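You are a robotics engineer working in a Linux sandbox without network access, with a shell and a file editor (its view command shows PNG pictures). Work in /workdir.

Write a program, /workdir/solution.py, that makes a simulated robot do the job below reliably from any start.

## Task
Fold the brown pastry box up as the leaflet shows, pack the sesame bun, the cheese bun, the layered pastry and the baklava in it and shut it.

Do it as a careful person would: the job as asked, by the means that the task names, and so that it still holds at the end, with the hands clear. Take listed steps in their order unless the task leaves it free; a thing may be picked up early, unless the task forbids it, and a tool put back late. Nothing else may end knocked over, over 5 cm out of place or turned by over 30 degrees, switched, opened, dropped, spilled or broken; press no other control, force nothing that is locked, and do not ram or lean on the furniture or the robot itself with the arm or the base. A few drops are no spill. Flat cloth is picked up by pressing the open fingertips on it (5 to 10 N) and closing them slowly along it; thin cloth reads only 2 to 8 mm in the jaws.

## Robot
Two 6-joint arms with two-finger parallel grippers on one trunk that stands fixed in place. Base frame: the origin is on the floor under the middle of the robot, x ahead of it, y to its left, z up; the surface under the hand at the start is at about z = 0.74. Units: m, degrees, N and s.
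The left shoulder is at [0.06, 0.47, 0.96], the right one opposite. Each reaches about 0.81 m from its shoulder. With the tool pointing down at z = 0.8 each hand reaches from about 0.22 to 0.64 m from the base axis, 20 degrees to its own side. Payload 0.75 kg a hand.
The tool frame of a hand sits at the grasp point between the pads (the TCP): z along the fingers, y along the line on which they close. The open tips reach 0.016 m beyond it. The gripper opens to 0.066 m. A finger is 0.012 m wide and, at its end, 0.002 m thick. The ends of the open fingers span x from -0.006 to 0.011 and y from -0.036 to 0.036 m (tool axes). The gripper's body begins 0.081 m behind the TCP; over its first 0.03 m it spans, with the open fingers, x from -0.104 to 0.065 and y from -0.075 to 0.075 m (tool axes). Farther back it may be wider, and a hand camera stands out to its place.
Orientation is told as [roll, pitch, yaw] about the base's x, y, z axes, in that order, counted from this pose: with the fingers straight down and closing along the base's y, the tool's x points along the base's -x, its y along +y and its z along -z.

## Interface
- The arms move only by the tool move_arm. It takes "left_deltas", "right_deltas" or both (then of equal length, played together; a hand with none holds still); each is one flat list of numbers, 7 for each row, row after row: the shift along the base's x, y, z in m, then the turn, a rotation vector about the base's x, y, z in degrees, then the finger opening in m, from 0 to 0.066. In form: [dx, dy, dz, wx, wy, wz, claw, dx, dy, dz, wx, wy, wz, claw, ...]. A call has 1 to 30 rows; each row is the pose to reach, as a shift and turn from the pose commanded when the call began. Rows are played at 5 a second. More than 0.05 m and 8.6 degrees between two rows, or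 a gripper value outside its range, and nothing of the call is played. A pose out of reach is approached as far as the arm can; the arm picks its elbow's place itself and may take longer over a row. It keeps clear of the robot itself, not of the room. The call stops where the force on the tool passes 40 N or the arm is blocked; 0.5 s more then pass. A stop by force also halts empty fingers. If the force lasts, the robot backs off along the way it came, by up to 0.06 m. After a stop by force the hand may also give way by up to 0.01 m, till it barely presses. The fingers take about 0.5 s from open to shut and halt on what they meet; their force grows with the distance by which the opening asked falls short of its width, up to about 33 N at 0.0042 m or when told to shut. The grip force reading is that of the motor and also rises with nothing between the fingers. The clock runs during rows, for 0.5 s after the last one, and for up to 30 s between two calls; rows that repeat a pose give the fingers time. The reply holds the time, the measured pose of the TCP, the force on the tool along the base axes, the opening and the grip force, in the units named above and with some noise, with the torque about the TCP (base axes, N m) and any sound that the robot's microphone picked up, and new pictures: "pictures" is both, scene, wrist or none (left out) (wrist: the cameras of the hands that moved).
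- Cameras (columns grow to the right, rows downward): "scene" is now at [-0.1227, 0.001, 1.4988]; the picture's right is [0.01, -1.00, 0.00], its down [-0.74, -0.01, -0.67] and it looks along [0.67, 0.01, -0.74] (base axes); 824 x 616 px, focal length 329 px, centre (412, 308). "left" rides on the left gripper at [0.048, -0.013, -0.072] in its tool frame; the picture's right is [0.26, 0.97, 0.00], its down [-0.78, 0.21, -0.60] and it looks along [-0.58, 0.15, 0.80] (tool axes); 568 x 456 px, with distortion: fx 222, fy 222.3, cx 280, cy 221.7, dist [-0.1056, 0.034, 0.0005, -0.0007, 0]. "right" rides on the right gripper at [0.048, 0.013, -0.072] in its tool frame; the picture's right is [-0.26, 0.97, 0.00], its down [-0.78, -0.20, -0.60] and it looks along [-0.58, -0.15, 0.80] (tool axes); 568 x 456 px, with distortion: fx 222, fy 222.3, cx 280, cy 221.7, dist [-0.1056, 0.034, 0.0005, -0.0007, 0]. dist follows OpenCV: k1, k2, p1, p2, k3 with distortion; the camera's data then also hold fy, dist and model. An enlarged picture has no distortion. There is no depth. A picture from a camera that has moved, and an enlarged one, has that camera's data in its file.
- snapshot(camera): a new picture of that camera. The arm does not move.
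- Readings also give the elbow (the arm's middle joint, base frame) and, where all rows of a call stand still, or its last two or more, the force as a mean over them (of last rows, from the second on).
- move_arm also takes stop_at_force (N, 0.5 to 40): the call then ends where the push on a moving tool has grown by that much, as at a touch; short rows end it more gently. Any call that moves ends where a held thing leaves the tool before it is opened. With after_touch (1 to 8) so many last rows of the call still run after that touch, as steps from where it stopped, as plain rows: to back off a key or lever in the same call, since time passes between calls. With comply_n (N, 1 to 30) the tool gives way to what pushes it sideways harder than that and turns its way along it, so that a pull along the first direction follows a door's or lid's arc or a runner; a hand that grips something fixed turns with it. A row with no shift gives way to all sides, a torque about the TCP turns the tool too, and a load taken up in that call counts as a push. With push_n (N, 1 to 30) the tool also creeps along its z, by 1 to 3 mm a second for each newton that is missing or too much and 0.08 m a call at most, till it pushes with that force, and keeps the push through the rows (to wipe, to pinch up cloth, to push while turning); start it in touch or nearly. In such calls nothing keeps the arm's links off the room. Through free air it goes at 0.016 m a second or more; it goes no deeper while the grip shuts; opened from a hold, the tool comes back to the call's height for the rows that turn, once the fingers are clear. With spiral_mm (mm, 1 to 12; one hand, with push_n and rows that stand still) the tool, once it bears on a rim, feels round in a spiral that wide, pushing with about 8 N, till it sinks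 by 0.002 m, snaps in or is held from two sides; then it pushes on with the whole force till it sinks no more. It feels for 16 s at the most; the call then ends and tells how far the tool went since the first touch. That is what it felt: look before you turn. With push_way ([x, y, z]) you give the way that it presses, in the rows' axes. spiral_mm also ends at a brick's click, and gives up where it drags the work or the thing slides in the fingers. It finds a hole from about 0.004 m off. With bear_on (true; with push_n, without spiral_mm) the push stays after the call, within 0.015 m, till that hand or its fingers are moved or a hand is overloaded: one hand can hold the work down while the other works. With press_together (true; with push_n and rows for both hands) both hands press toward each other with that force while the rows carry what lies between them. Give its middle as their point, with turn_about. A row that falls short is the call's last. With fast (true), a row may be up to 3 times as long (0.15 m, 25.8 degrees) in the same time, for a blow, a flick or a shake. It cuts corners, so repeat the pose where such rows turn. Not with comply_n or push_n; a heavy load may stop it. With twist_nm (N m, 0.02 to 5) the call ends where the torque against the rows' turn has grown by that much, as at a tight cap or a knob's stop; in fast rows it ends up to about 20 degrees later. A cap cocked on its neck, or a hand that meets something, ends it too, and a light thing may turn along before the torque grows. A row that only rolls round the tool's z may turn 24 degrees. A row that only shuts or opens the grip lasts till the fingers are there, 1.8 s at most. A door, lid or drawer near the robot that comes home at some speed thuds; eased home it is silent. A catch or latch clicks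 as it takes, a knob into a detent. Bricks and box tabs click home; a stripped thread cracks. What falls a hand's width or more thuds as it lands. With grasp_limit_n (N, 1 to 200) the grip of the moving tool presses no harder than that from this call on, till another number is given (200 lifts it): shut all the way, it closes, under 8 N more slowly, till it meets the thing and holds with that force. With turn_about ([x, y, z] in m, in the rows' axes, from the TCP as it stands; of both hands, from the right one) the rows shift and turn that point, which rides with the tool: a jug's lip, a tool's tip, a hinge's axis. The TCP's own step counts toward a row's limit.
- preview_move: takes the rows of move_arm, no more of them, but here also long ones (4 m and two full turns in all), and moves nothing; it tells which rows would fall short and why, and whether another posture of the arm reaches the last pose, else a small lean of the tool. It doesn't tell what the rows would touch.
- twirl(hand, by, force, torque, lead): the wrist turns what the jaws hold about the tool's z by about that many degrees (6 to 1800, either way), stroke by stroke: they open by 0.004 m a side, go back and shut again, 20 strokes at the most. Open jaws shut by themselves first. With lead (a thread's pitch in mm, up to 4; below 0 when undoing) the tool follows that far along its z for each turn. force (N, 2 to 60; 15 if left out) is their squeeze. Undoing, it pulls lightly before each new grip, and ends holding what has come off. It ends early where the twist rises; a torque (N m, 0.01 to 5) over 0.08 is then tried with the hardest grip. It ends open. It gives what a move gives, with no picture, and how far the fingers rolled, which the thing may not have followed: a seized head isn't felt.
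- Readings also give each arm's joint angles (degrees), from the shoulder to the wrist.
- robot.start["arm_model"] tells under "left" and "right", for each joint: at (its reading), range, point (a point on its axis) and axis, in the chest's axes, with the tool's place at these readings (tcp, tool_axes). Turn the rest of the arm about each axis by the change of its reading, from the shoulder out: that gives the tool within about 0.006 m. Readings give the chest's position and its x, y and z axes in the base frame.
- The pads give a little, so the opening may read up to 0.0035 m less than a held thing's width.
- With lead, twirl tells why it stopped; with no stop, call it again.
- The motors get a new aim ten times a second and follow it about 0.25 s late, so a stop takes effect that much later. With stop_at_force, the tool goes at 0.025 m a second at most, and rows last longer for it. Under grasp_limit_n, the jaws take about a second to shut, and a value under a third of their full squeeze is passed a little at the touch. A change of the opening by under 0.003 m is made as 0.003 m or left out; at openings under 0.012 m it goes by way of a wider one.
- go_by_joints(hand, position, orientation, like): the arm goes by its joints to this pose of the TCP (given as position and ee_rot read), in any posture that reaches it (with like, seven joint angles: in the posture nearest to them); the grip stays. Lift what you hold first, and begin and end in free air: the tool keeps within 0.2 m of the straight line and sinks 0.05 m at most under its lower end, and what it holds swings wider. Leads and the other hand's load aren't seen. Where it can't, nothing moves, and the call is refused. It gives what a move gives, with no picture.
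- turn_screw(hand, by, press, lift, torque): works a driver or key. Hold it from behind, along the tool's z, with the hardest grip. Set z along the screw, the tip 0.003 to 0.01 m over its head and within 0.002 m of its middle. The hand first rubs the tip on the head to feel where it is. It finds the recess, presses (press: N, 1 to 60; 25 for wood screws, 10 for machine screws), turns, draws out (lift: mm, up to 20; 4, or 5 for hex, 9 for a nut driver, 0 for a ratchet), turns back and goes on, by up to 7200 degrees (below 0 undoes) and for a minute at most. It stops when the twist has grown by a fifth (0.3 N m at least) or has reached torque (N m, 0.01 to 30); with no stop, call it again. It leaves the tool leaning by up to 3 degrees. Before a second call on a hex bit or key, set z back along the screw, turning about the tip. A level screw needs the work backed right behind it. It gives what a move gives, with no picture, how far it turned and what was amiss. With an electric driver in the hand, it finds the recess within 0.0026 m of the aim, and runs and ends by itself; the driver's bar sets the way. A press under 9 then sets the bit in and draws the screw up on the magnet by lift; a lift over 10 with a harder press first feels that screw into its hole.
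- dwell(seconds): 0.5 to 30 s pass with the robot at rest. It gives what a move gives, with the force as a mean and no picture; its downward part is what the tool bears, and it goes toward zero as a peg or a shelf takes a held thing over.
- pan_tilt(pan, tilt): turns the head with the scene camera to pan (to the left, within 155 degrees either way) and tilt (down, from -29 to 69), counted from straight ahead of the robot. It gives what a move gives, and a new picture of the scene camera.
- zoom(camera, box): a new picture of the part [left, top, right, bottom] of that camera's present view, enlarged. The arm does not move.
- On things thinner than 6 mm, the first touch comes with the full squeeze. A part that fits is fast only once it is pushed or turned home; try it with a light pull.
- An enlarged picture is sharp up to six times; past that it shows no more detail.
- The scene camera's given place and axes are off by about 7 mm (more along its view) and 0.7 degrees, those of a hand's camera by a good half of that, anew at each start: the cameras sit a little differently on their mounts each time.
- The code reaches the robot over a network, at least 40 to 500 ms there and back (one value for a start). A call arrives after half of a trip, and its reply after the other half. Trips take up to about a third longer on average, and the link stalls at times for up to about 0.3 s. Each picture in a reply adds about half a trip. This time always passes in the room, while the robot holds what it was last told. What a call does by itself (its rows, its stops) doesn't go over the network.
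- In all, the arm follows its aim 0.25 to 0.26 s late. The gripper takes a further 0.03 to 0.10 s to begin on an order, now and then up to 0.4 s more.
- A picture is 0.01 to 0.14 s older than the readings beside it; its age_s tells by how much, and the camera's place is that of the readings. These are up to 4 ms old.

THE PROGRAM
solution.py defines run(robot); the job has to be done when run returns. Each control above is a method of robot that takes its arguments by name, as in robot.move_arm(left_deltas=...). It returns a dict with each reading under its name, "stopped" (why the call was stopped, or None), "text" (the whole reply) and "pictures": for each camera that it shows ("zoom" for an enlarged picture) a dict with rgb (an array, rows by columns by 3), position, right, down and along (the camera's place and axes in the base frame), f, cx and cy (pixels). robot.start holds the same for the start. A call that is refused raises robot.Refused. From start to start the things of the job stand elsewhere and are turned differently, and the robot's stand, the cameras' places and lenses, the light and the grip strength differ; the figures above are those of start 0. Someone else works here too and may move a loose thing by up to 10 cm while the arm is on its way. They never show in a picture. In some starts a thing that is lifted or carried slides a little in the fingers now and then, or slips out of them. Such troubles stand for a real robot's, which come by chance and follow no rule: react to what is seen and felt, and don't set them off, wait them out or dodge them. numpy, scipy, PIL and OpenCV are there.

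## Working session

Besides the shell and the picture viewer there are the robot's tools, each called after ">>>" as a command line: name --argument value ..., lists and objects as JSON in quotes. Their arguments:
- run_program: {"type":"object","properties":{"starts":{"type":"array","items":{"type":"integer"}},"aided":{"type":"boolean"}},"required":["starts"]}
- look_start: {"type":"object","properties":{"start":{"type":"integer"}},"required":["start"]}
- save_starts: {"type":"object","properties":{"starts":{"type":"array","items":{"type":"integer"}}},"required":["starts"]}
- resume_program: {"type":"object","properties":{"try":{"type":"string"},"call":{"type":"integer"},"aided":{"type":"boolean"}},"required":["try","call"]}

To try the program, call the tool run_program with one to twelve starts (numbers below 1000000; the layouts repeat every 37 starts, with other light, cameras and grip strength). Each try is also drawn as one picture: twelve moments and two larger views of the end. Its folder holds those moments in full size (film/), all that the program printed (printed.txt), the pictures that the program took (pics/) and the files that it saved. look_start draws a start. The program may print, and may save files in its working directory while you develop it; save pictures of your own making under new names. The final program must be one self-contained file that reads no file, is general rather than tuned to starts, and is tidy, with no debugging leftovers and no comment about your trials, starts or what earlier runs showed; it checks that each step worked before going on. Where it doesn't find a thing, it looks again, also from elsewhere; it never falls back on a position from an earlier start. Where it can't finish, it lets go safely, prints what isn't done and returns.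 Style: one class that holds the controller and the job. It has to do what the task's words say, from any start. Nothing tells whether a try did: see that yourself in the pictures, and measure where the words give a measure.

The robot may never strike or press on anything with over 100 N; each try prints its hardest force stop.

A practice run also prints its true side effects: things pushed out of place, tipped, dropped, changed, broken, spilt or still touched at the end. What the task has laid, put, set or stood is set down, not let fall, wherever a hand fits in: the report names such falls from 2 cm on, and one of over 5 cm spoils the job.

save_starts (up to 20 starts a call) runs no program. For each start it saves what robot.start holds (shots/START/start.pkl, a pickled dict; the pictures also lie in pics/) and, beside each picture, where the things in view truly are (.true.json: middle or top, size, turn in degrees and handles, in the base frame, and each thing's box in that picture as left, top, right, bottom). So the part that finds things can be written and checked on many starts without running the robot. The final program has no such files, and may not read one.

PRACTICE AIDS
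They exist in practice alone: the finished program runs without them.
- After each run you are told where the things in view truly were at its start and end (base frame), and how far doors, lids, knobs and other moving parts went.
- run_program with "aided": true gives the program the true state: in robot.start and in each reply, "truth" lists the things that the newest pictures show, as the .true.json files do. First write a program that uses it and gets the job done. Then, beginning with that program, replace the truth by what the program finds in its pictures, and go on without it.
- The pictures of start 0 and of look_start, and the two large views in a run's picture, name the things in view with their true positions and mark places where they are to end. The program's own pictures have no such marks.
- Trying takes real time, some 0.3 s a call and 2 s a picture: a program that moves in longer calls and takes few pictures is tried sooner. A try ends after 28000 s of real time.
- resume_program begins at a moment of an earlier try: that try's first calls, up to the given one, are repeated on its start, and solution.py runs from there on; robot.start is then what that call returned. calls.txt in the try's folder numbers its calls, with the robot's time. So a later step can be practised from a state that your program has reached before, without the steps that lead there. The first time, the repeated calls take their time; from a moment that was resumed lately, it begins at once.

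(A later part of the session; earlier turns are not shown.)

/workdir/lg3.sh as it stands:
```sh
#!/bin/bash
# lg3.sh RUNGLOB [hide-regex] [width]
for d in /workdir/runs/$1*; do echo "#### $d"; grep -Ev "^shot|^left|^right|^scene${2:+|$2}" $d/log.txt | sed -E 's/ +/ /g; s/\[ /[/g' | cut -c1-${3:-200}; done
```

```bash
cd /workdir; ./lg3.sh 072_start7 '^\[' 210 | cut -c1-200 | grep -v "look:confirm_box" | tail -75
```

```text
 > look:raise_side [79] true [0.39, 0.173, 0.741] 1.0 tilt 0 est-true [2.2 -1.6] 0.3 q 0.88 S+=88/95 E+f=-43/-44 E+b=-43/-43
 > look:check [89] true [0.394, 0.172, 0.742] -1.0 tilt 0 est-true [1.5 -1.7] -1.7 q 0.78 S+=88/95 S-=93/88 E+f=-43/-44 E+b=-43/-43 E-f=-42/-39 E-b=-42/-43
===== s2 call 89 t 216.0
 bring_to [395. 175. 0.] from [395.5 170.3 -1.7]
 > look:fold_ear [94] true [0.394, 0.172, 0.742] -1.0 tilt 0 est-true [1.5 -1.6] -1.7 q 0.78 S+=88/95 S-=93/88 E+f=-43/-44 E+b=-43?/-43 E-f=-42/-39 E-b=-42?/-43
 > look:check [101] true [0.394, 0.172, 0.742] -1.0 tilt 0 est-true [1.6 -1.5] -1.7 q 0.88 S+=92/91 S-=93/88 E+f=-43/-44 E+b=87/86 E-f=-42/-39 E-b=-42/-43
 > look:check [108] true [0.396, 0.173, 0.742] -1.0 tilt 0 est-true [1.6 -2. ] -2.2 q 0.87 S+=92/91 S-=92/87 E+f=-43/-44 E+b=87/86 E-f=-42/-39 E-b=87/87
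 > look:check [116] true [0.396, 0.173, 0.742] -1.0 tilt 0 est-true [1.5 -1.9] -2.2 q 0.84 S+=91/89 S-=92/87 E+f=87/87 E+b=87/86 E-f=-42/-39 E-b=87/87
 > look:check [124] true [0.396, 0.173, 0.742] -1.0 tilt 0 est-true [1.5 -1.7] -2.2 q 0.86 bw=-1?/0 S+=91/89 S-=88/86 E+f=87/87 E+b=87/86 E-f=87/87 E-b=87/87
===== s3 call 126 t 337.1
 bring_to [350. 155. 0.] from [397.5 171.3 -2.2]
 > look:bring_to [135] true [0.35, 0.158, 0.742] 0.0 tilt 0 est-true [1.2 -1.1] -0.6 q 0.93 S+=88/89 S-=88/86 E+f=87/87 E+b=87/86 E-f=87/87 E-b=87/87
 > look:hold_floor [140] true [0.35, 0.158, 0.741] 0.0 tilt 0 est-true [1.1 -1.4] -0.6 q 0.92 S+=88/89 S-=88/86 E+f=87/87 E+b=87/86 E-f=87/87 E-b=87/87
 > look:check [149] true [0.355, 0.162, 0.741] 2.0 tilt 0 est-true [0.7 -1.2] 1.5 q 0.91 fw=0.9/2 top=-0.4/-5 in=-0.4/2 S+=88/89 S-=88/86 E+f=87/87 E+b=87/86 E-f=87/87 E-b=87/87
 bring_to [350. 155. 0.] from [355.7 160.8 1.5]
 > look:check [158] true [0.355, 0.162, 0.741] 2.0 tilt 0 est-true [1.5 -1.7] 1.7 q 0.90 fw=47.8/47 top=5.1/8 in=5.4/3 S+=88/89 S-=88/86 E+f=87/87 E+b=87/86 E-f=87/87 E-b=87/87
 bring_to [350. 145. 0.] from [356.5 160.3 1.7]
 > look:bring_to [168] true [0.347, 0.145, 0.742] 0.0 tilt 0 est-true [0.9 -1.5] -0.3 q 0.90 fw=47.1/47 top=5.1/8 in=5.4/3 S+=88/89 S-=88/86 E+f=87/87 E+b=87/86 E-f=87/87 E-b=87/87
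 > look:hold_floor [173] true [0.347, 0.145, 0.741] 0.0 tilt 0 est-true [0.9 -1.9] -0.3 q 0.91 fw=47.1/47 top=5.1/8 in=5.4/3 S+=88/89 S-=88/86 E+f=87/87 E+b=87/86 E-f=87/87 E-b=87/87
 > look:check [182] true [0.349, 0.144, 0.741] 0.0 tilt 0 est-true [1.1 -0.9] -0.2 q 0.92 fw=89.8/88 top=69.6/73 in=108.6/106 S+=90/89 S-=90/86 E+f=90/87 E+b=87/86 E-f=90/87 E-b=87/87
SOUND ['heard: click, click']
 > look:check [198] true [0.349, 0.141, 0.742] 1.0 tilt 0 est-true [1.9 -0.7] -0.0 q 0.90 fw=89.5/88 top=95.0/72 in=84.2/108 S+=90/89 S-=90/86 E+f=90/87 E+b=86/86 E-f=90/87 E-b=87/87
===== s4 call 198 t 508.3
 bring_to [350. 150. 0.] from [350.9 140.3 -0. ]
 > look:check [208] true [0.351, 0.142, 0.741] 0.0 tilt 0 est-true [2.2 -1.1] -0.5 q 0.80 fw=89.5/90 top=92.1/90 in=87.2/90 bw=16/14 lid=-2/1 S+=90 S-=90 E+f=90/87 E+b=86/86 E-f=90/87 E-b=86/87
 bring_to [350. 140. 0.] from [353.2 140.9 -0.5]
 > look:hold_front_wall [213] true [0.351, 0.142, 0.741] 0.0 tilt 0 est-true [2.6 -1.1] -0.5 q 0.84 fw=90.0 top=92.0/90 in=87.2/90 bw=16/14 lid=-2?/1 S+=90 S-=90 E+f=90/87 E+b=86/86 E-f=90/87 E-b=86/8
 > look:check [224] true [0.342, 0.004, 0.741] 0.0 tilt 0 est-true [-1.6 -1.2] -0.8 q 0.68 fw=89.5?/90 top=92.0?/90 in=87.2?/90 bw=16?/28 lid=37/36 flap=-12/0 S+=90? S-=90? E+f=90?/87 E+b=87?/86 E-f=9
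===== s5 call 224 t 577.2
 bring_to [350. 140. 0.] from [340.4 2.8 -0.8]
 > look:bring_to [234] true [0.347, 0.142, 0.741] 1.0 tilt 0 est-true [1.2 -0.8] 0.4 q 0.75 fw=89.5/90 top=92.0/90 in=87.2/90 bw=29/28 lid=37/36 flap=-12/0 S+=90/90 S-=90? E+f=90/87 E+b=87/86 E-f=90?/
 > look:hold_front_wall [239] true [0.347, 0.142, 0.741] 1.0 tilt 0 est-true [1.1 -0.9] 0.3 q 0.74 fw=90.4/90 top=92.0/90 in=87.2/90 bw=29?/28 lid=37?/36 flap=-12/0 S+=90/90 S-=90 E+f=90/87 E+b=87/86 
RESYNC left [0.2 0.6 -5.3]
 > look:check [249] true [0.347, 0.142, 0.742] 1.0 tilt 0 est-true [1.1 -0.6] 0.3 q 0.76 fw=89.5/90 top=92.1/90 in=87.1/90 bw=29?/30 lid=34?/36 flap=-12/-11 S+=90/90 S-=90 W-=76?/72 E+f=90/87 E+b=87/8
 > look:check [257] true [0.346, 0.142, 0.742] 1.0 tilt 0 est-true [1.8 -0.6] 0.5 q 0.85 fw=89.5/90 top=92.1/90 in=87.1/90 bw=29?/30 lid=34/38 flap=-33/-35 S+=90/90 S-=90 W-=90/90 E+f=90/87 E+b=87/86 
 > look:check [265] true [0.347, 0.142, 0.741] 1.0 tilt 0 est-true [1.1 -0.6] 0.2 q 0.85 fw=89.5/90 top=92.1/90 in=87.1/90 bw=29?/26 lid=40/42 flap=-33/-36 S+=90/90 S-=90 W+=74/77 W-=90?/90 E+f=90/87 
 > look:check [273] true [0.348, 0.142, 0.741] 0.0 tilt 0 est-true [0.1 -0.7] -0.4 q 0.84 fw=89.5/90 top=92.1/90 in=87.1/90 bw=29?/26 lid=41/42 flap=-35/-41 S+=90/90 S-=90 W+=90/94 W-=90?/90 E+f=90/87
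===== s6 call 273 t 737.8
 > look:check [282] true [0.347, 0.142, 0.742] 0.0 tilt 0 est-true [1.6 -0.2] -0.2 q 0.79 fw=89.5/90 top=92.2/90 in=87.1/90 bw=29?/27 lid=30/32 flap=80/80 S+=90/90 S-=90 W+=90/94 W-=90?/90 E+f=90/87 E
===== s7 call 284 t 775.5
 bring_to [350. 100. 0.] from [348.6 141.8 -0.2]
 > look:bring_to [294] true [0.348, 0.099, 0.741] 0.0 tilt 0 est-true [0.4 -1.5] -0.4 q 0.69 fw=89.5?/90 top=92.2?/90 in=87.1?/90 bw=27/27 lid=32/32 flap=80/80 S+=90?/90 S-=90? W+=90/94 W-=90/90 E+f=9
 > look:check [295] true [0.348, 0.099, 0.741] 0.0 tilt 0 est-true [0.2 -3.7] -0.3 q 0.75 fw=89.5?/90 top=92.2?/90 in=87.1?/90 bw=27/25 lid=32/33 flap=80/80 S+=90?/90 S-=90? W+=90/94 W-=90/90 E+f=90?/
 pastries [('bun', '0.97', 'r0.03', 'che [-2.7 -3.5] dyaw -3 B[78. -254. 19.]'), ('bak', '0.97', 'r0.14', 'bak [-2.8 -4.8] dyaw -1 B[138.3 -309.7 16. ]'), ('bun', '0.94', 'r0.19', 'ses [-1.2 -5.5] dya
 carry bun [31. 29.] swing -46 tip 0 tool [3.3 45.5 -89. ]
 down bun 0.92 ses [-2.2 -3.1] dyaw -3 B[208.9 -233.3 19. ]
 down bun 0.91 ses [-0.8 -4.6] dyaw 3 B[208.9 -233.3 19. ]
 bring_to [350. 100. 0.] from [348.2 95.3 -0.3]
 > look:check [314] true [0.348, 0.099, 0.741] 0.0 tilt 0 est-true [0.2 -3.7] -0.3 q 0.78 fw=89.5?/90 top=92.2?/90 in=87.1?/90 bw=27/25 lid=32/33 flap=80/80 S+=90?/90 S-=90? W+=90/94 W-=90/90 E+f=90?/
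 pastries [('bun', '0.71', 'r0.21', 'ses [0.8 -2.5] dyaw -2 B[27.7 26.9 18. ]'), ('bun', '0.97', 'r0.03', 'che [-2.7 -3.5] dyaw -3 B[78.1 -253.9 19. ]'), ('bak', '0.97', 'r0.15', 'bak [-2.6 -4.9] dyaw
 carry bun [-31. -31.] swing -45 tip 0 tool [2.2 4.5 -99.9]
 down bun 0.92 che [-1.5 -2.9] dyaw 2 B[78.1 -253.9 19. ]
 down bun 0.93 che [-1.1 -3. ] dyaw -1 B[78.1 -253.9 19. ]
 bring_to [350. 100. 0.] from [348.2 95.3 -0.3]
 > look:check [331] true [0.347, 0.098, 0.741] 0.0 tilt 0 est-true [0.4 -3.2] -0.6 q 0.78 fw=89.5/90 top=92.2/90 in=87.1/90 bw=27/25 lid=32/33 flap=80/80 S+=90/90 S-=90 W+=90/94 W-=90/90 E+f=90/87 E+b
 pastries [('bun', '0.71', 'r0.08', 'che [-1.4 -1.6] dyaw -3 B[-33.1 -27.2 18. ]'), ('bun', '0.71', 'r0.21', 'ses [1.2 -2.1] dyaw -1 B[27.3 26.5 18. ]'), ('bak', '0.97', 'r0.14', 'bak [-2.7 -4.8] dyaw
 carry layered pastry [-34. 40.] swing -43 tip 0 tool [0.4 40.7 -91.4]
 down layered pastry 0.86 lay [0.4 -3.3] dyaw -1 B[150.5 -176.2 17. ]
 down layered pastry 0.83 lay [1.1 -3.3] dyaw -1 B[150.5 -176.2 17. ]
 bring_to [350. 100. 0.] from [347.4 94.8 -0.6]
 > look:check [348] true [0.345, 0.098, 0.741] 0.0 tilt 0 est-true [1. -3.5] -1.1 q 0.75 fw=89.5?/90 top=92.2/90 in=87.1/90 bw=27/25 lid=32/34 flap=80/80 S+=90/90 S-=90/90 W+=90/94 W-=90/90 E+f=90?/87
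 pastries [('bun', '0.71', 'r0.22', 'ses [1.1 -1.6] dyaw -3 B[27.6 26. 18. ]'), ('bun', '0.70', 'r0.08', 'che [-0.6 -1.7] dyaw -1 B[-33.5 -27.1 18. ]'), ('lay', '0.69', 'r0.13', 'lay [0.3 -1.4] dyaw -
 carry baklava [38. -44.] swing -43 tip 0 tool [6.5 10.5 -99.2]
 down baklava 0.91 bak [-2.2 -3.3] dyaw 0 B[144.7 -306.9 16. ]
 down baklava 0.93 bak [-1.3 -3.6] dyaw 0 B[144.7 -306.9 16. ]
 bring_to [350. 100. 0.] from [346. 94.5 -1.1]
 > look:check [365] true [0.345, 0.098, 0.741] 0.0 tilt 0 est-true [1.1 -3.5] -1.1 q 0.77 fw=89.5/90 top=92.2/90 in=87.1/90 bw=27/25 lid=32/34 flap=80/80 S+=90/90 S-=90/90 W+=90/94 W-=90/90 E+f=90/87 
 pastries [('bun', '0.71', 'r0.22', 'ses [1. -1.7] dyaw -3 B[27.4 26. 18. ]'), ('bun', '0.70', 'r0.08', 'che [-0.6 -1.7] dyaw -1 B[-33.6 -27.1 18. ]'), ('lay', '0.69', 'r0.13', 'lay [0.7 -1.4] dyaw 1 
===== s8 call 366 t 948.4
 bring_to [350. 100. 0.] from [346.1 94.5 -1.1]
 > look:close_lid [377] true [0.35, 0.098, 0.741] 0.0 tilt 0 est-true [-0.8 -2.5] -0.7 q 0.48 fw=89.5/90 top=92.1/90 in=87.1/90 bw=27?/90 lid=73/64 flap=80/80 S+=90?/90 S-=90/90 W+=89/94 W-=90/90 E+f=
 > look:check [387] true [0.351, 0.101, 0.741] 0.0 tilt 0 est-true [0.6 -3.7] -0.6 q 0.87 fw=89.5/90 top=92.1/90 in=87.1/90 bw=88/84 lid=93/96 flap=87/90 S+=90?/90 S-=90/90 W+=89/94 W-=89/90 E+f=90/87
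===== end call 387 t 1001.2
 > end [388] true [0.351, 0.101, 0.741] 0.0 tilt 0 est-true [0.6 -3.7] -0.6 fw=89.5?/90 top=92.1?/90 in=87.1?/90 bw=88/84 lid=93?/96 flap=87?/90 S+=90?/90 S-=90?/90 W+=89?/94 W-=89?/90 E+f=90?/87 E+b=
DONE t 1001.2
```

View /workdir/runs/072_start7/film.png

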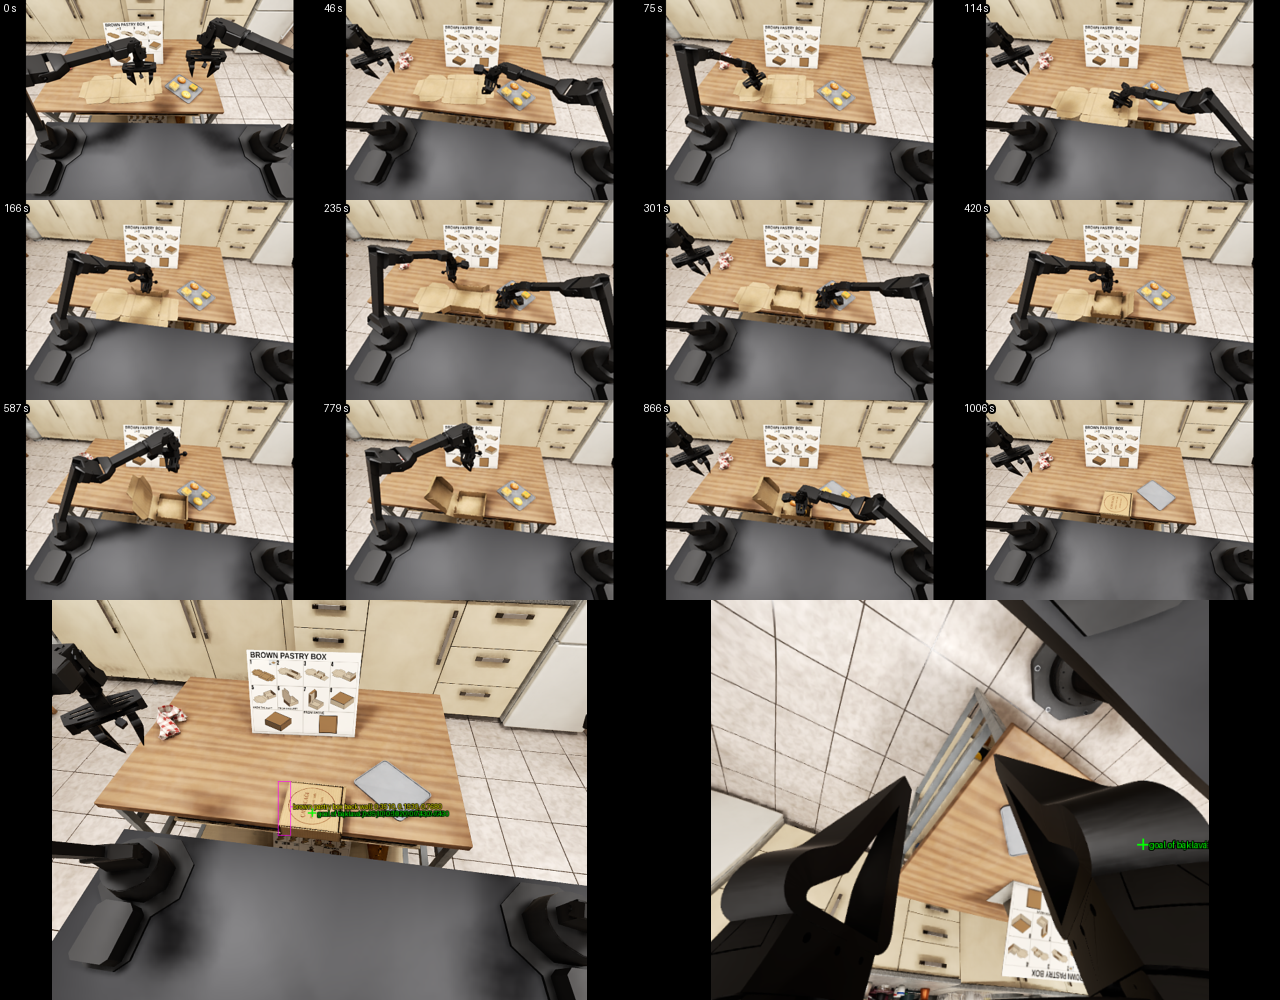

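```bash
cd /workdir && ./lg3.sh 072_start16 'XXX' 170 | sed -n '/s1 call/,$p' | grep -v "hover:\|look:confirm" | awk 'NR>22' | head -70
```

```text
[61] pry:1197 l B [117.8 6.5 35.6] err [-1.3 -0.2 1.2] F [9.5 -2.8 -1.8] g 65.9 q [36 40 83 6 65 124]
[61] pry:1197 r B [-16.9 -40.3 3.7] err [0.3 0.9 -0.4] F [-3.8 -7.7 25.2] g 0.0 q [60 59 58 27 38 39]
[63] raise_side:1233 l B [42.7 20.7 18.5] err [-2.2 -4.3 2.7] F [5.8 -0.5 23.5] g 19.4 q [39 34 98 7 54 124]
[64] raise_side:1234 l B [96.7 24.8 45.7] err [-0.8 -0.2 -0.5] F [-3.3 4.2 0.8] g 19.2 q [34 37 86 5 64 122]
 > look:check [67] true [0.341, 0.167, 0.742] 1.0 tilt 0 est-true [-0.1 0.6] 1.5 q 0.95 S+=93/92 E+f=-43/-43 E+b=-43/-43
 bring_to [395. 205. 0.] from [340.9 167.6 1.5]
[71] grip_wall:1117 l B [85.6 1.8 36.8] err [0.4 1.8 -3.2] F [2. -0.7 2.3] g 1.9 q [39 37 89 0 55 130]
[72] lead:1129 l B [137.6 34.9 40.4] err [-2.4 1.2 0.4] F [-4.9 3.5 0.9] g 1.9 q [32 40 82 0 59 121]
[73] release_wall:1120 l B [84.4 0.9 40.4] err [-0.7 1. 0.4] F [-1.6 0.7 0. ] g 25.9 q [32 40 82 0 59 121]
 > look:bring_to [76] true [0.389, 0.205, 0.742] 0.0 tilt 0 est-true [0.8 0.9] -0.0 q 0.88 S+=89/92 E+f=-40/-43 E+b=-29/-43
STOPPED None ['right hand out of reach, approached as far as the arm can: row 5 (row 5: joint 2 at its end (1 is at the shoulder); short by 0.011 m and 1.0 degrees)']
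[80] press_down:1062 r B [16.4 -74.2 3.9] err [0. 0. 0.] F [1.5 2.4 23. ] g 0.0 q [55 67 41 22 42 38]
Starting over, as the arm fell short.
[81] let_go:843 r B [18.6 -89.5 35.8] err [4.8 1.3 7. ] F [5.2 6.6 -1.3] g 14.1 q [54 60 51 24 40 35]
RESYNC right [1. 3.8 9.6]
 > look:take_stock [84] true [0.388, 0.202, 0.742] 0.0 tilt 0 est-true [0.7 1.4] 0.4 q 0.82 S+=89/92 S-=0/-1 E+f=-40/-43 E+b=-30/-43 E-f=0/1 E-b=0/1
 bring_to [395. 205. 0.] from [388.7 203.4 0.4]
STOPPED None ['right hand out of reach, approached as far as the arm can: row 5 (row 5: joint 2 at its end (1 is at the shoulder); short by 0.011 m and 1.0 degrees)']
[88] press_down:1062 r B [17.9 -76.3 4.1] err [0. 0. 0.] F [-0.5 -0.6 18.8] g 0.0 q [55 67 41 23 43 38]
Starting over, as the arm fell short.
[89] let_go:843 r B [18.9 -86.8 39. ] err [3.6 5.9 9.9] F [5.9 7.4 -1.3] g 14.1 q [54 60 49 25 42 35]
RESYNC right [1.5 3.5 10.7]
 > look:take_stock [92] true [0.388, 0.201, 0.741] 1.0 tilt 0 est-true [0.3 1.1] 0.8 q 0.85 S+=89/92 S-=0/-1 E+f=-40/-43 E+b=-31/-43 E-f=0/1 E-b=0/1
 bring_to [395. 205. 0.] from [388.3 202.1 0.8]
[96] grip_wall:1117 l B [85.8 1.5 38.1] err [0.3 1.6 -1.9] F [2.4 -0.4 3.1] g 1.9 q [32 39 83 0 58 122]
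[97] lead:1129 l B [91. 3.5 40.9] err [-1.5 1.9 0.9] F [-5.5 2.5 0.4] g 1.9 q [32 40 81 0 59 121]
[98] release_wall:1120 l B [85.5 2.1 41.2] err [0. 2.2 1.2] F [-4.9 3. 0.9] g 25.9 q [32 40 81 0 59 121]
 > look:bring_to [101] true [0.39, 0.205, 0.742] 0.0 tilt 0 est-true [0.8 1. ] 0.0 q 0.85 S+=89/92 S-=0/-1 E+f=-39/-43 E+b=-27/-43 E-f=0?/1 E-b=0/1
[105] press_down:1062 r B [16.6 -74.6 4.2] err [-1.4 0.4 -0.4] F [4.8 7.7 21.4] g 0.0 q [55 67 41 23 42 37]
 > look:raise_side [106] true [0.39, 0.205, 0.741] 0.0 tilt 0 est-true [0.7 1. ] 0.0 q 0.90 S+=89/92 S-=0/-1 E+f=-39/-43 E+b=-27/-43 E-f=0/1 E-b=0?/1
STOPPED stopped in row 8 (left hand): the force on the tool passed its limit at 41 N (the readings are from after the stop); the commanded pose is now the measured one []
[109] pry:1188 l B [-153.4 10.4 1.7] err [0. 0. 0.] F [-0.4 -0.8 6.2] g 65.9 q [54 21 128 -13 29 153]
[109] pry:1188 r B [16.5 -74.7 4.7] err [0. 0. 0.] F [-3.5 -6.4 1.1] g 0.0 q [55 67 41 23 42 37]
Starting over, as the arm was stopped: stopped in row 8 (left hand): the force on the tool passed its limit at 41 N (the readings are from after the stop); the commanded 
[110] let_go:843 l B [-125.3 9.5 36.2] err [-1.2 1.3 0.9] F [1.1 -1.3 -2. ] g 65.9 q [55 16 128 -13 35 152]
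[113] let_go:843 r B [16. -92.7 24.6] err [2.2 -1.2 -4.9] F [5.2 6.9 -2.4] g 14.1 q [54 61 50 23 41 36]
RESYNC right [-2.9 1. -7.1]
 > look:take_stock [116] true [0.388, 0.2, 0.742] 0.0 tilt 0 est-true [0.7 1. ] 0.4 q 0.80 S+=89/92 S-=0/-1 E+f=-39/-43 E+b=-28/-43 E-b=0/1
 bring_to [395. 205. 0.] from [388.7 201. 0.4]
[120] grip_wall:1117 l B [83.2 0.3 35.5] err [-2.1 0.3 -4.5] F [2.1 -2.4 2.8] g 1.9 q [33 40 83 0 58 122]
[121] lead:1129 l B [92. 7. 40.5] err [0.2 3.7 0.5] F [-5.1 3. 0.2] g 1.9 q [31 40 82 0 59 120]
[122] release_wall:1120 l B [86.4 3. 40.6] err [1. 3. 0.6] F [-2.3 2.3 1.1] g 25.9 q [31 40 81 0 59 120]
 > look:bring_to [125] true [0.391, 0.209, 0.742] 0.0 tilt 0 est-true [0.4 1.1] -0.2 q 0.84 S+=88/92 S-=0/-1 E+f=-38/-43 E+b=-29/-43 E-b=0/1
[129] press_down:1062 r B [17.2 -77. 4.2] err [-0.7 -2. -0.5] F [6.1 7.7 24.3] g 0.0 q [55 67 43 23 40 36]
 > look:raise_side [130] true [0.392, 0.21, 0.741] 0.0 tilt 0 est-true [-0.1 1.5] 0.1 q 0.87 S+=88/92 S-=0/-1 E+f=-37/-43 E+b=-31/-43 E-b=0?/1
STOPPED None ['right hand out of reach, approached as far as the arm can: row 7 (row 7: joint 2 at its end (1 is at the shoulder); short by 0.007 m and 1.0 degrees)']
[133] pry:1188 l B [-151. 7. 1.5] err [-11. 2. 1.2] F [-20.1 5.9 22. ] g 66.1 q [53 21 129 -14 27 153]
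[133] pry:1188 r B [16.4 -78.8 4.1] err [-0.7 -2.3 -0.6] F [6.4 5.7 20.5] g 0.0 q [55 67 43 23 40 36]
[134] pry:1197 l B [-134.7 6.2 39.1] err [3.8 -0.8 3.2] F [-0.9 0.7 -2.6] g 65.9 q [51 15 128 -12 32 152]
[134] pry:1197 r B [16.3 -78.6 4. ] err [-0.8 -2.1 -0.7] F [0.3 3.9 25.8] g 0.0 q [55 67 43 24 40 36]
[136] raise_side:1233 l B [-50.3 32.7 6.1] err [-5.4 7.7 -9.7] F [-1.5 1.5 1.2] g 20.3 q [41 25 121 -11 31 138]
[137] raise_side:1234 l B [-103.2 24.5 46.7] err [-5.6 -0.5 0.5] F [3.6 -2.6 -2.7] g 20.3 q [48 14 129 -11 33 145]
RESYNC left [-9. -2.1 -3. ]
RESYNC right [16.3 -12.5 5.9]
 > look:check [140] true [0.392, 0.207, 0.742] 1.0 tilt 0 est-true [0.8 1.2] 0.8 q 0.81 S+=88/92 S-=0/1 E+f=-35/-43 E+b=-30/-43
 bring_to [395. 205. 0.] from [392.8 208.2 0.8]
[144] press_down:1062 r B [21.1 -76. 4.2] err [2.6 -0.9 -0.6] F [3.3 5.1 22. ] g 0.0 q [54 67 43 24 39 34]
 > look:raise_side [145] true [0.392, 0.207, 0.741] 1.0 tilt 0 est-true [1.2 1.3] 0.9 q 0.87 S+=88/92 S-=0/1 E+f=-35/-43 E+b=-30/-43
STOPPED stopped in row 8 (left hand): the force on the tool passed its limit at 42 N (the readings are from after the stop); the commanded pose is now the measured one []
[148] pry:1188 l B [-152.4 8.9 1.6] err [0. 0. 0.] F [-0.4 1.1 5.6] g 65.8 q [54 22 128 -13 28 153]
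[148] pry:1188 r B [19.7 -76.4 4.6] err [0. 0. 0.] F [-3.5 -6.3 2.2] g 0.0 q [54 67 42 24 39 34]
Starting over, as the arm was stopped: stopped in row 8 (left hand): the force on the tool passed its limit at 42 N (the readings are from after the stop); the commanded 
[149] let_go:843 l B [-125.5 8.5 31.8] err [-2.4 1.2 -3.4] F [-0.1 0. -3.2] g 65.6 q [55 17 128 -12 34 153]
[152] let_go:843 r B [14.9 -94.8 27.3] err [-1.2 -1. -1.6] F [5. 7.3 -2.2] g 14.1 q [54 59 54 25 36 32]
RESYNC right [-0.8 2.1 -4.6]
 > look:take_stock [155] true [0.39, 0.202, 0.742] 1.0 tilt 0 est-true [0.1 1. ] 1.0 q 0.76 S+=88/92 S-=0/-1 E+f=-34/-43 E+b=-31/-43 E-f=0/1 E-b=0/1
FAILED raising the sides a side does not stay up
 > end [156] true [0.39, 0.202, 0.742] 1.0 tilt 0 est-true [0.1 1. ] 1.0 S+=88?/92 S-=0/-1 E+f=-34?/-43 E+b=-31/-43 E-f=0?/1 E-b=0/1
```

```bash
cd /workdir && ./lg3.sh 072_start19 'XXX' 170 | sed -n '/s1 call/,$p' | grep -v "hover:\|look:confirm" | awk 'NR>28' | head -60
```

```text
[74] pry:1200 l B [152.7 8.7 49.5] err [0.7 3.7 -0.8] F [-5.8 2.6 0.7] g 65.7 q [31 47 66 5 75 118]
 > look:pry [77] true [0.362, 0.168, 0.741] 4.0 tilt 0 est-true [0.3 0.4] 4.2 q 0.95 
[80] pry:1188 l B [140.4 6.5 3. ] err [0.4 1.5 2.7] F [19.7 2.2 0.7] g 66.0 q [32 49 72 6 67 120]
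[80] pry:1188 r B [-11. -40.5 4.2] err [3.5 -0.2 0.2] F [-11.5 -0.9 20.7] g 0.0 q [57 63 51 28 43 41]
[81] pry:1197 l B [107.8 -9.3 33.9] err [-19.9 -15.8 -3.4] F [4.8 -2.9 -2. ] g 65.7 q [36 44 75 7 71 120]
[81] pry:1197 r B [-10.6 -41.3 4.1] err [3.9 -1.1 0.1] F [3.5 3.4 21.5] g 0.0 q [57 62 52 28 42 41]
[82] pry:1200 l B [151.3 4.7 50.3] err [-0.6 -0.3 0. ] F [-4. 3.7 0.4] g 65.7 q [32 46 68 6 74 119]
 > look:pry [85] true [0.358, 0.167, 0.741] 5.0 tilt 0 est-true [0.3 0.7] 5.1 q 0.95 S+=8/8
[88] pry:1188 l B [139.7 6.5 3. ] err [1.2 1.5 2.7] F [19.6 3.9 3. ] g 66.0 q [33 48 73 6 67 121]
[88] pry:1188 r B [-7.3 -40.5 4.5] err [3.8 -0.8 0.4] F [-11.2 -1.3 21. ] g 0.0 q [57 62 52 28 42 41]
[89] pry:1197 l B [120.9 6.7 35.2] err [-1.7 0.3 -0.1] F [11.4 -2.3 -2.2] g 66.0 q [34 42 78 6 68 122]
[89] pry:1197 r B [-7.5 -41.3 4.2] err [3.6 -1.6 0.2] F [0.3 -0.6 23.3] g 0.0 q [57 62 52 28 42 41]
[91] raise_side:1233 l B [45.2 21.6 18.6] err [0.3 -3.4 2.8] F [4.1 1.5 25.7] g 19.4 q [36 36 94 7 57 123]
[92] raise_side:1234 l B [97.9 24.2 45. ] err [0.3 -0.8 -1.2] F [-4.7 2.5 1.8] g 19.2 q [32 40 82 6 67 120]
 > look:check [95] true [0.355, 0.166, 0.742] 6.0 tilt 0 est-true [0.8 -0.1] 5.6 q 0.96 S+=93/92 E+f=-43/-43 E+b=-43/-43
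 bring_to [400. 165. 0.] from [355.8 165.9 5.6]
[99] grip_wall:1117 l B [82. 0.2 37.4] err [-3. 0.1 -2.6] F [-2.2 1.9 0.7] g 2.1 q [37 38 86 1 58 128]
[100] lead:1129 l B [131.4 -13.8 41.9] err [3. -0.2 1.9] F [-5. 2.9 0. ] g 2.1 q [35 45 71 1 65 120]
[101] release_wall:1120 l B [89. -0.4 42.7] err [4. -0.5 2.7] F [-6.3 3.6 0.2] g 26.1 q [35 46 70 1 65 120]
 > look:bring_to [104] true [0.4, 0.164, 0.742] 0.0 tilt 0 est-true [0.4 0.2] 0.3 q 0.95 S+=89/92 E+f=-43/-43 E+b=-43/-43
[108] press_down:1062 r B [15.4 -73.2 4.6] err [-2.7 1.8 0.1] F [0.7 0.2 22.4] g 0.0 q [52 61 54 26 40 37]
 > look:raise_side [109] true [0.4, 0.164, 0.741] 0.0 tilt 0 est-true [1.5 0.3] 0.4 q 0.96 S+=89/92 E+f=-43/-43 E+b=-43/-43
[112] pry:1188 l B [-148.9 7.2 -2.8] err [-8.9 2.2 -3. ] F [-18.2 4. 6.9] g 66.0 q [56 27 117 -11 34 151]
[112] pry:1188 r B [14.4 -73.5 4.2] err [-2.3 1.7 -0.2] F [5.8 -0. 24. ] g 0.0 q [52 61 54 27 39 36]
[113] pry:1197 l B [-122.6 8.8 37.4] err [13.7 1.6 5.8] F [-0.4 -0.7 -2.5] g 66.0 q [53 22 117 -11 38 149]
[113] pry:1197 r B [14. -73.3 4.5] err [-2.7 1.9 0. ] F [-1.4 -0.7 22.4] g 0.0 q [52 61 54 27 40 36]
[114] pry:1200 l B [-151.8 4. 53.7] err [0.2 -1. 3.4] F [2.2 -2.7 -1.4] g 66.0 q [57 18 118 -10 41 150]
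 > look:pry [117] true [0.4, 0.164, 0.741] 0.0 tilt 0 est-true [1.4 0.2] 0.2 q 0.95 S+=89/92 S-=0/-2 E+f=-43/-43 E+b=-43/-43
[120] pry:1188 l B [-148.8 6.7 -3.7] err [-8.8 1.7 -3.9] F [-21.4 4.3 3.5] g 66.0 q [56 27 118 -12 34 151]
[120] pry:1188 r B [14.6 -73.5 4.3] err [-2.5 1.5 -0.2] F [5.8 -1.2 23.5] g 0.0 q [52 61 54 27 40 36]
[121] pry:1197 l B [-121.8 8.3 35.1] err [14.5 1.6 4.4] F [-1.1 1.3 -3.5] g 66.0 q [53 22 117 -11 37 149]
[121] pry:1197 r B [14.3 -73.2 4.5] err [-2.7 1.9 0. ] F [-1. 0.7 23.1] g 0.0 q [52 61 54 27 40 36]
[122] pry:1200 l B [-151.2 4.2 51. ] err [0.8 -0.8 0.8] F [3.1 -3.1 -2.3] g 66.0 q [57 18 118 -10 41 150]
 > look:pry [125] true [0.4, 0.164, 0.741] 0.0 tilt 0 est-true [1.5 0.2] 0.2 q 0.95 S+=89/92 S-=0/-2 E+f=-43/-43 E+b=-43/-43
[128] pry:1188 l B [-149.1 7.4 -3.7] err [-9.1 2.4 -3.9] F [-24.2 3.6 1.3] g 66.0 q [56 27 118 -12 34 151]
[128] pry:1188 r B [14.5 -73.5 4.2] err [-2.5 1.4 -0.3] F [4.3 -2.8 24.2] g 0.0 q [52 61 54 27 40 36]
[129] pry:1197 l B [-121.4 11.2 35.8] err [15.1 3.8 5. ] F [-0.3 0.6 -2. ] g 66.0 q [53 22 117 -11 38 149]
[129] pry:1197 r B [14.3 -73.1 4.5] err [-2.7 1.8 0. ] F [-1.6 -1.3 22.9] g 0.0 q [52 61 54 26 40 37]
[130] pry:1200 l B [-151.3 3.4 53.5] err [0.7 -1.6 3.2] F [1.8 -4. -2. ] g 66.0 q [57 18 118 -10 41 150]
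 > look:pry [133] true [0.4, 0.164, 0.741] 0.0 tilt 0 est-true [1.4 0.2] 0.2 q 0.94 S+=89/92 S-=0/-3 E+f=-43/-43 E+b=-43/-43
[136] pry:1188 l B [-148.7 7.4 -3.2] err [-8.7 2.4 -3.5] F [-23.2 4. 1.7] g 66.0 q [56 27 118 -12 34 151]
[136] pry:1188 r B [14.6 -73.6 4.2] err [-2.5 1.4 -0.3] F [7. -1.3 24.9] g 0.0 q [52 61 54 27 40 37]
[137] pry:1197 l B [-121.2 9.7 36.8] err [15. 2.3 5.6] F [0.5 0.5 -3.9] g 66.0 q [53 22 117 -11 38 149]
[137] pry:1197 r B [14.3 -73.2 4.5] err [-2.8 1.8 0. ] F [0.8 -0.2 22.7] g 0.0 q [52 61 54 26 40 37]
[138] pry:1200 l B [-152.1 3.5 52.6] err [-0.1 -1.5 2.4] F [2.5 -2.6 -2.1] g 66.0 q [57 18 118 -10 41 150]
 > look:pry [141] true [0.4, 0.164, 0.741] 0.0 tilt 0 est-true [1.3 0.2] 0.2 q 0.96 S+=89/92 S-=0/-2 E+f=-43/-43 E+b=-43/-43
Starting over, as the side could not be lifted.
[143] let_go:843 r B [21.2 -95. 35.9] err [6.2 -4.2 6. ] F [4.2 5.6 -2.2] g 14.0 q [50 54 61 28 39 34]
 > look:take_stock [146] true [0.4, 0.16, 0.742] 0.0 tilt 0 est-true [0.9 0.1] 0.1 q 0.96 S+=89/92 S-=0/-1 E+f=-43/-43 E+b=-43/-43 E-b=0/1
 bring_to [400. 165. 0.] from [400.9 160.1 0.1]
[150] press_down:1062 r B [17.7 -75.6 4.5] err [-0.3 -0.6 0. ] F [-2.8 -6.1 26.1] g 0.0 q [51 61 55 26 40 37]
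 > look:raise_side [151] true [0.4, 0.16, 0.741] 0.0 tilt 0 est-true [0.9 0.2] 0.1 q 0.98 S+=89/92 S-=0/-1 E+f=-43/-43 E+b=-43/-43 E-b=0/1
[154] pry:1188 l B [-148.4 7.2 -2.4] err [-8.4 2.2 -2.6] F [-17.6 6.4 2.9] g 66.0 q [57 27 117 -12 34 152]
[154] pry:1188 r B [17.8 -75.7 4.3] err [-0.1 -0.6 -0.2] F [1.4 -5.6 26.4] g 0.0 q [51 61 55 26 40 37]
[155] pry:1197 l B [-122.9 7.6 37.6] err [12.9 0.4 5.6] F [-0.6 0.2 -2.2] g 66.0 q [54 22 116 -11 38 149]
[155] pry:1197 r B [17.7 -75.4 4.4] err [-0.2 -0.3 -0.1] F [-4.2 -8.5 27.2] g 0.0 q [51 61 54 26 40 37]
[156] pry:1200 l B [-151.5 3.7 52.2] err [0.5 -1.3 1.9] F [2.1 -2.9 -1.6] g 66.0 q [57 19 118 -11 41 151]
 > look:pry [159] true [0.4, 0.16, 0.741] 0.0 tilt 0 est-true [1.7 0.4] 0.1 q 0.95 S+=89/92 S-=0/-3 E+f=-43/-43 E+b=-43/-43 E-b=0/1
[162] pry:1188 l B [-149.1 7.2 -4. ] err [-9.1 2.2 -4.3] F [-22. 6.2 4.8] g 66.0 q [57 28 117 -12 34 152]
[162] pry:1188 r B [17.2 -75.6 4.1] err [0.1 -0.4 -0.4] F [5.8 -2.8 29.1] g 0.0 q [51 61 55 26 40 37]
```

```bash
cd /workdir && ./lg3.sh 072_start1/ 'XXX' 170 | sed -n '/s3 call/,$p' | grep -v "hover:\|look:confirm" | sed -E 's/S\+=.*//' | head -48; for s in 1 7 16 19; do echo $s; grep -c "pry:1197 l" runs/072_start$s/log.txt; grep "pry:1188 l\|pry:1197 l" runs/072_start$s/log.txt | head -8| sed -E 's/ +/ /g; s/\[ /[/g' | cut -c1-110; done
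```

```text
1
6
[50] pry:1188 l B [138.2 7.2 1.1] err [-1.8 2.2 0.8] F [18.6 -1.1 -0.4] g 66.1 q [34 51 68 3 68 119]
[51] pry:1197 l B [111.1 -4.2 32.9] err [-14.6 -11.3 -2.5] F [4.5 -3.2 -2.3] g 66.1 q [36 45 72 4 70 120]
[58] pry:1188 l B [139. 5.7 1.9] err [0.9 0.7 1.6] F [22.7 0.1 0.1] g 66.1 q [34 50 70 3 66 120]
[59] pry:1197 l B [121.4 6.2 34.5] err [0.1 0.5 0.6] F [10.3 -2. -2.7] g 66.1 q [35 44 74 4 68 121]
[82] pry:1188 l B [-135.1 8.7 1.6] err [4.9 3.7 1.3] F [-11.1 2. 7.1] g 66.1 q [55 26 118 -14 31 155]
[83] pry:1197 l B [-109.9 8.7 43.4] err [12.7 -0.1 7.4] F [0.3 -0.4 -2.6] g 66.1 q [52 21 116 -12 37 150]
[90] pry:1188 l B [-136.3 6.8 1. ] err [3.7 1.8 0.7] F [-15.8 6.1 10.1] g 66.1 q [55 26 118 -14 31 152]
[91] pry:1197 l B [-109.6 6.4 41.2] err [14.2 -0.3 5.8] F [0.5 -0.1 -3.5] g 66.1 q [51 21 116 -12 36 148]
7
3
[50] pry:1188 l B [140.5 6.2 1.8] err [0.5 1.2 1.5] F [22.6 -1.7 0.2] g 66.0 q [35 50 70 0 68 124]
[51] pry:1197 l B [113.4 -5.7 33.6] err [-14.5 -11.9 -2.5] F [4.5 -3.3 -1.7] g 66.0 q [38 45 73 1 71 125]
[58] pry:1188 l B [139. 7. 1.6] err [0.2 2. 1.3] F [25.3 -0.6 0. ] g 66.0 q [35 49 71 0 67 125]
[59] pry:1197 l B [120.8 6.6 36.3] err [-1.7 -0.4 2. ] F [10.7 -1.3 -1.7] g 66.0 q [36 43 76 1 69 126]
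[82] pry:1188 l B [-138.2 7.1 -1.6] err [1.8 2.1 -1.9] F [-10.4 1.4 1.6] g 66.0 q [57 26 120 -18 32 161]
[83] pry:1197 l B [-122.4 10.1 34.3] err [3.3 3. 1.5] F [-6.2 0.9 -3.8] g 66.0 q [55 21 119 -15 37 156]
16
3
[52] pry:1188 l B [139.3 6.3 1.6] err [-0.7 1.3 1.3] F [17.5 -0.7 1.9] g 66.1 q [35 47 76 5 64 122]
[53] pry:1197 l B [110.1 -4. 33.4] err [-16.7 -10.3 -2.6] F [4. -3.5 -1.4] g 65.9 q [37 41 81 6 66 123]
[60] pry:1188 l B [137.3 6.6 2.6] err [-0.6 1.6 2.3] F [21. -1.4 0.7] g 66.1 q [35 46 78 5 63 123]
[61] pry:1197 l B [117.8 6.5 35.6] err [-1.3 -0.2 1.2] F [9.5 -2.8 -1.8] g 65.9 q [36 40 83 6 65 124]
[109] pry:1188 l B [-153.4 10.4 1.7] err [0. 0. 0.] F [-0.4 -0.8 6.2] g 65.9 q [54 21 128 -13 29 153]
[133] pry:1188 l B [-151. 7. 1.5] err [-11. 2. 1.2] F [-20.1 5.9 22. ] g 66.1 q [53 21 129 -14 27 153]
[134] pry:1197 l B [-134.7 6.2 39.1] err [3.8 -0.8 3.2] F [-0.9 0.7 -2.6] g 65.9 q [51 15 128 -12 32 152]
[148] pry:1188 l B [-152.4 8.9 1.6] err [0. 0. 0.] F [-0.4 1.1 5.6] g 65.8 q [54 22 128 -13 28 153]
19
23
[72] pry:1188 l B [140.5 6.1 2.8] err [0.5 1.1 2.5] F [17.1 1.2 2.7] g 66.0 q [32 50 70 6 68 118]
[73] pry:1197 l B [109.7 -4.2 34.2] err [-18.3 -10.3 -3. ] F [5.4 -5.2 -1.3] g 65.7 q [35 44 74 6 71 119]
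[80] pry:1188 l B [140.4 6.5 3. ] err [0.4 1.5 2.7] F [19.7 2.2 0.7] g 66.0 q [32 49 72 6 67 120]
[81] pry:1197 l B [107.8 -9.3 33.9] err [-19.9 -15.8 -3.4] F [4.8 -2.9 -2. ] g 65.7 q [36 44 75 7 71 120]
[88] pry:1188 l B [139.7 6.5 3. ] err [1.2 1.5 2.7] F [19.6 3.9 3. ] g 66.0 q [33 48 73 6 67 121]
[89] pry:1197 l B [120.9 6.7 35.2] err [-1.7 0.3 -0.1] F [11.4 -2.3 -2.2] g 66.0 q [34 42 78 6 68 122]
[112] pry:1188 l B [-148.9 7.2 -2.8] err [-8.9 2.2 -3. ] F [-18.2 4. 6.9] g 66.0 q [56 27 117 -11 34 151]
[113] pry:1197 l B [-122.6 8.8 37.4] err [13.7 1.6 5.8] F [-0.4 -0.7 -2.5] g 66.0 q [53 22 117 -11 38 149]grep: /workdir/runs/072_start1/calls.txt/log.txt: Not a directory
grep: /workdir/runs/072_start1/film/log.txt: No such file or directory
grep: /workdir/runs/072_start1/film.png/log.txt: Not a directory
grep: /workdir/runs/072_start1/log.txt/log.txt: Not a directory
grep: /workdir/runs/072_start1/pics/log.txt: No such file or directory
grep: /workdir/runs/072_start1/printed.txt/log.txt: Not a directory
grep: /workdir/runs/072_start1/solution.py/log.txt: Not a directory
grep: /workdir/runs/072_start1/state_s0.txt/log.txt: Not a directory
grep: /workdir/runs/072_start1/state_s1.txt/log.txt: Not a directory
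grep: /workdir/runs/072_start1/state_s2.txt/log.txt: Not a directory
grep: /workdir/runs/072_start1/state_s3.txt/log.txt: Not a directory
```

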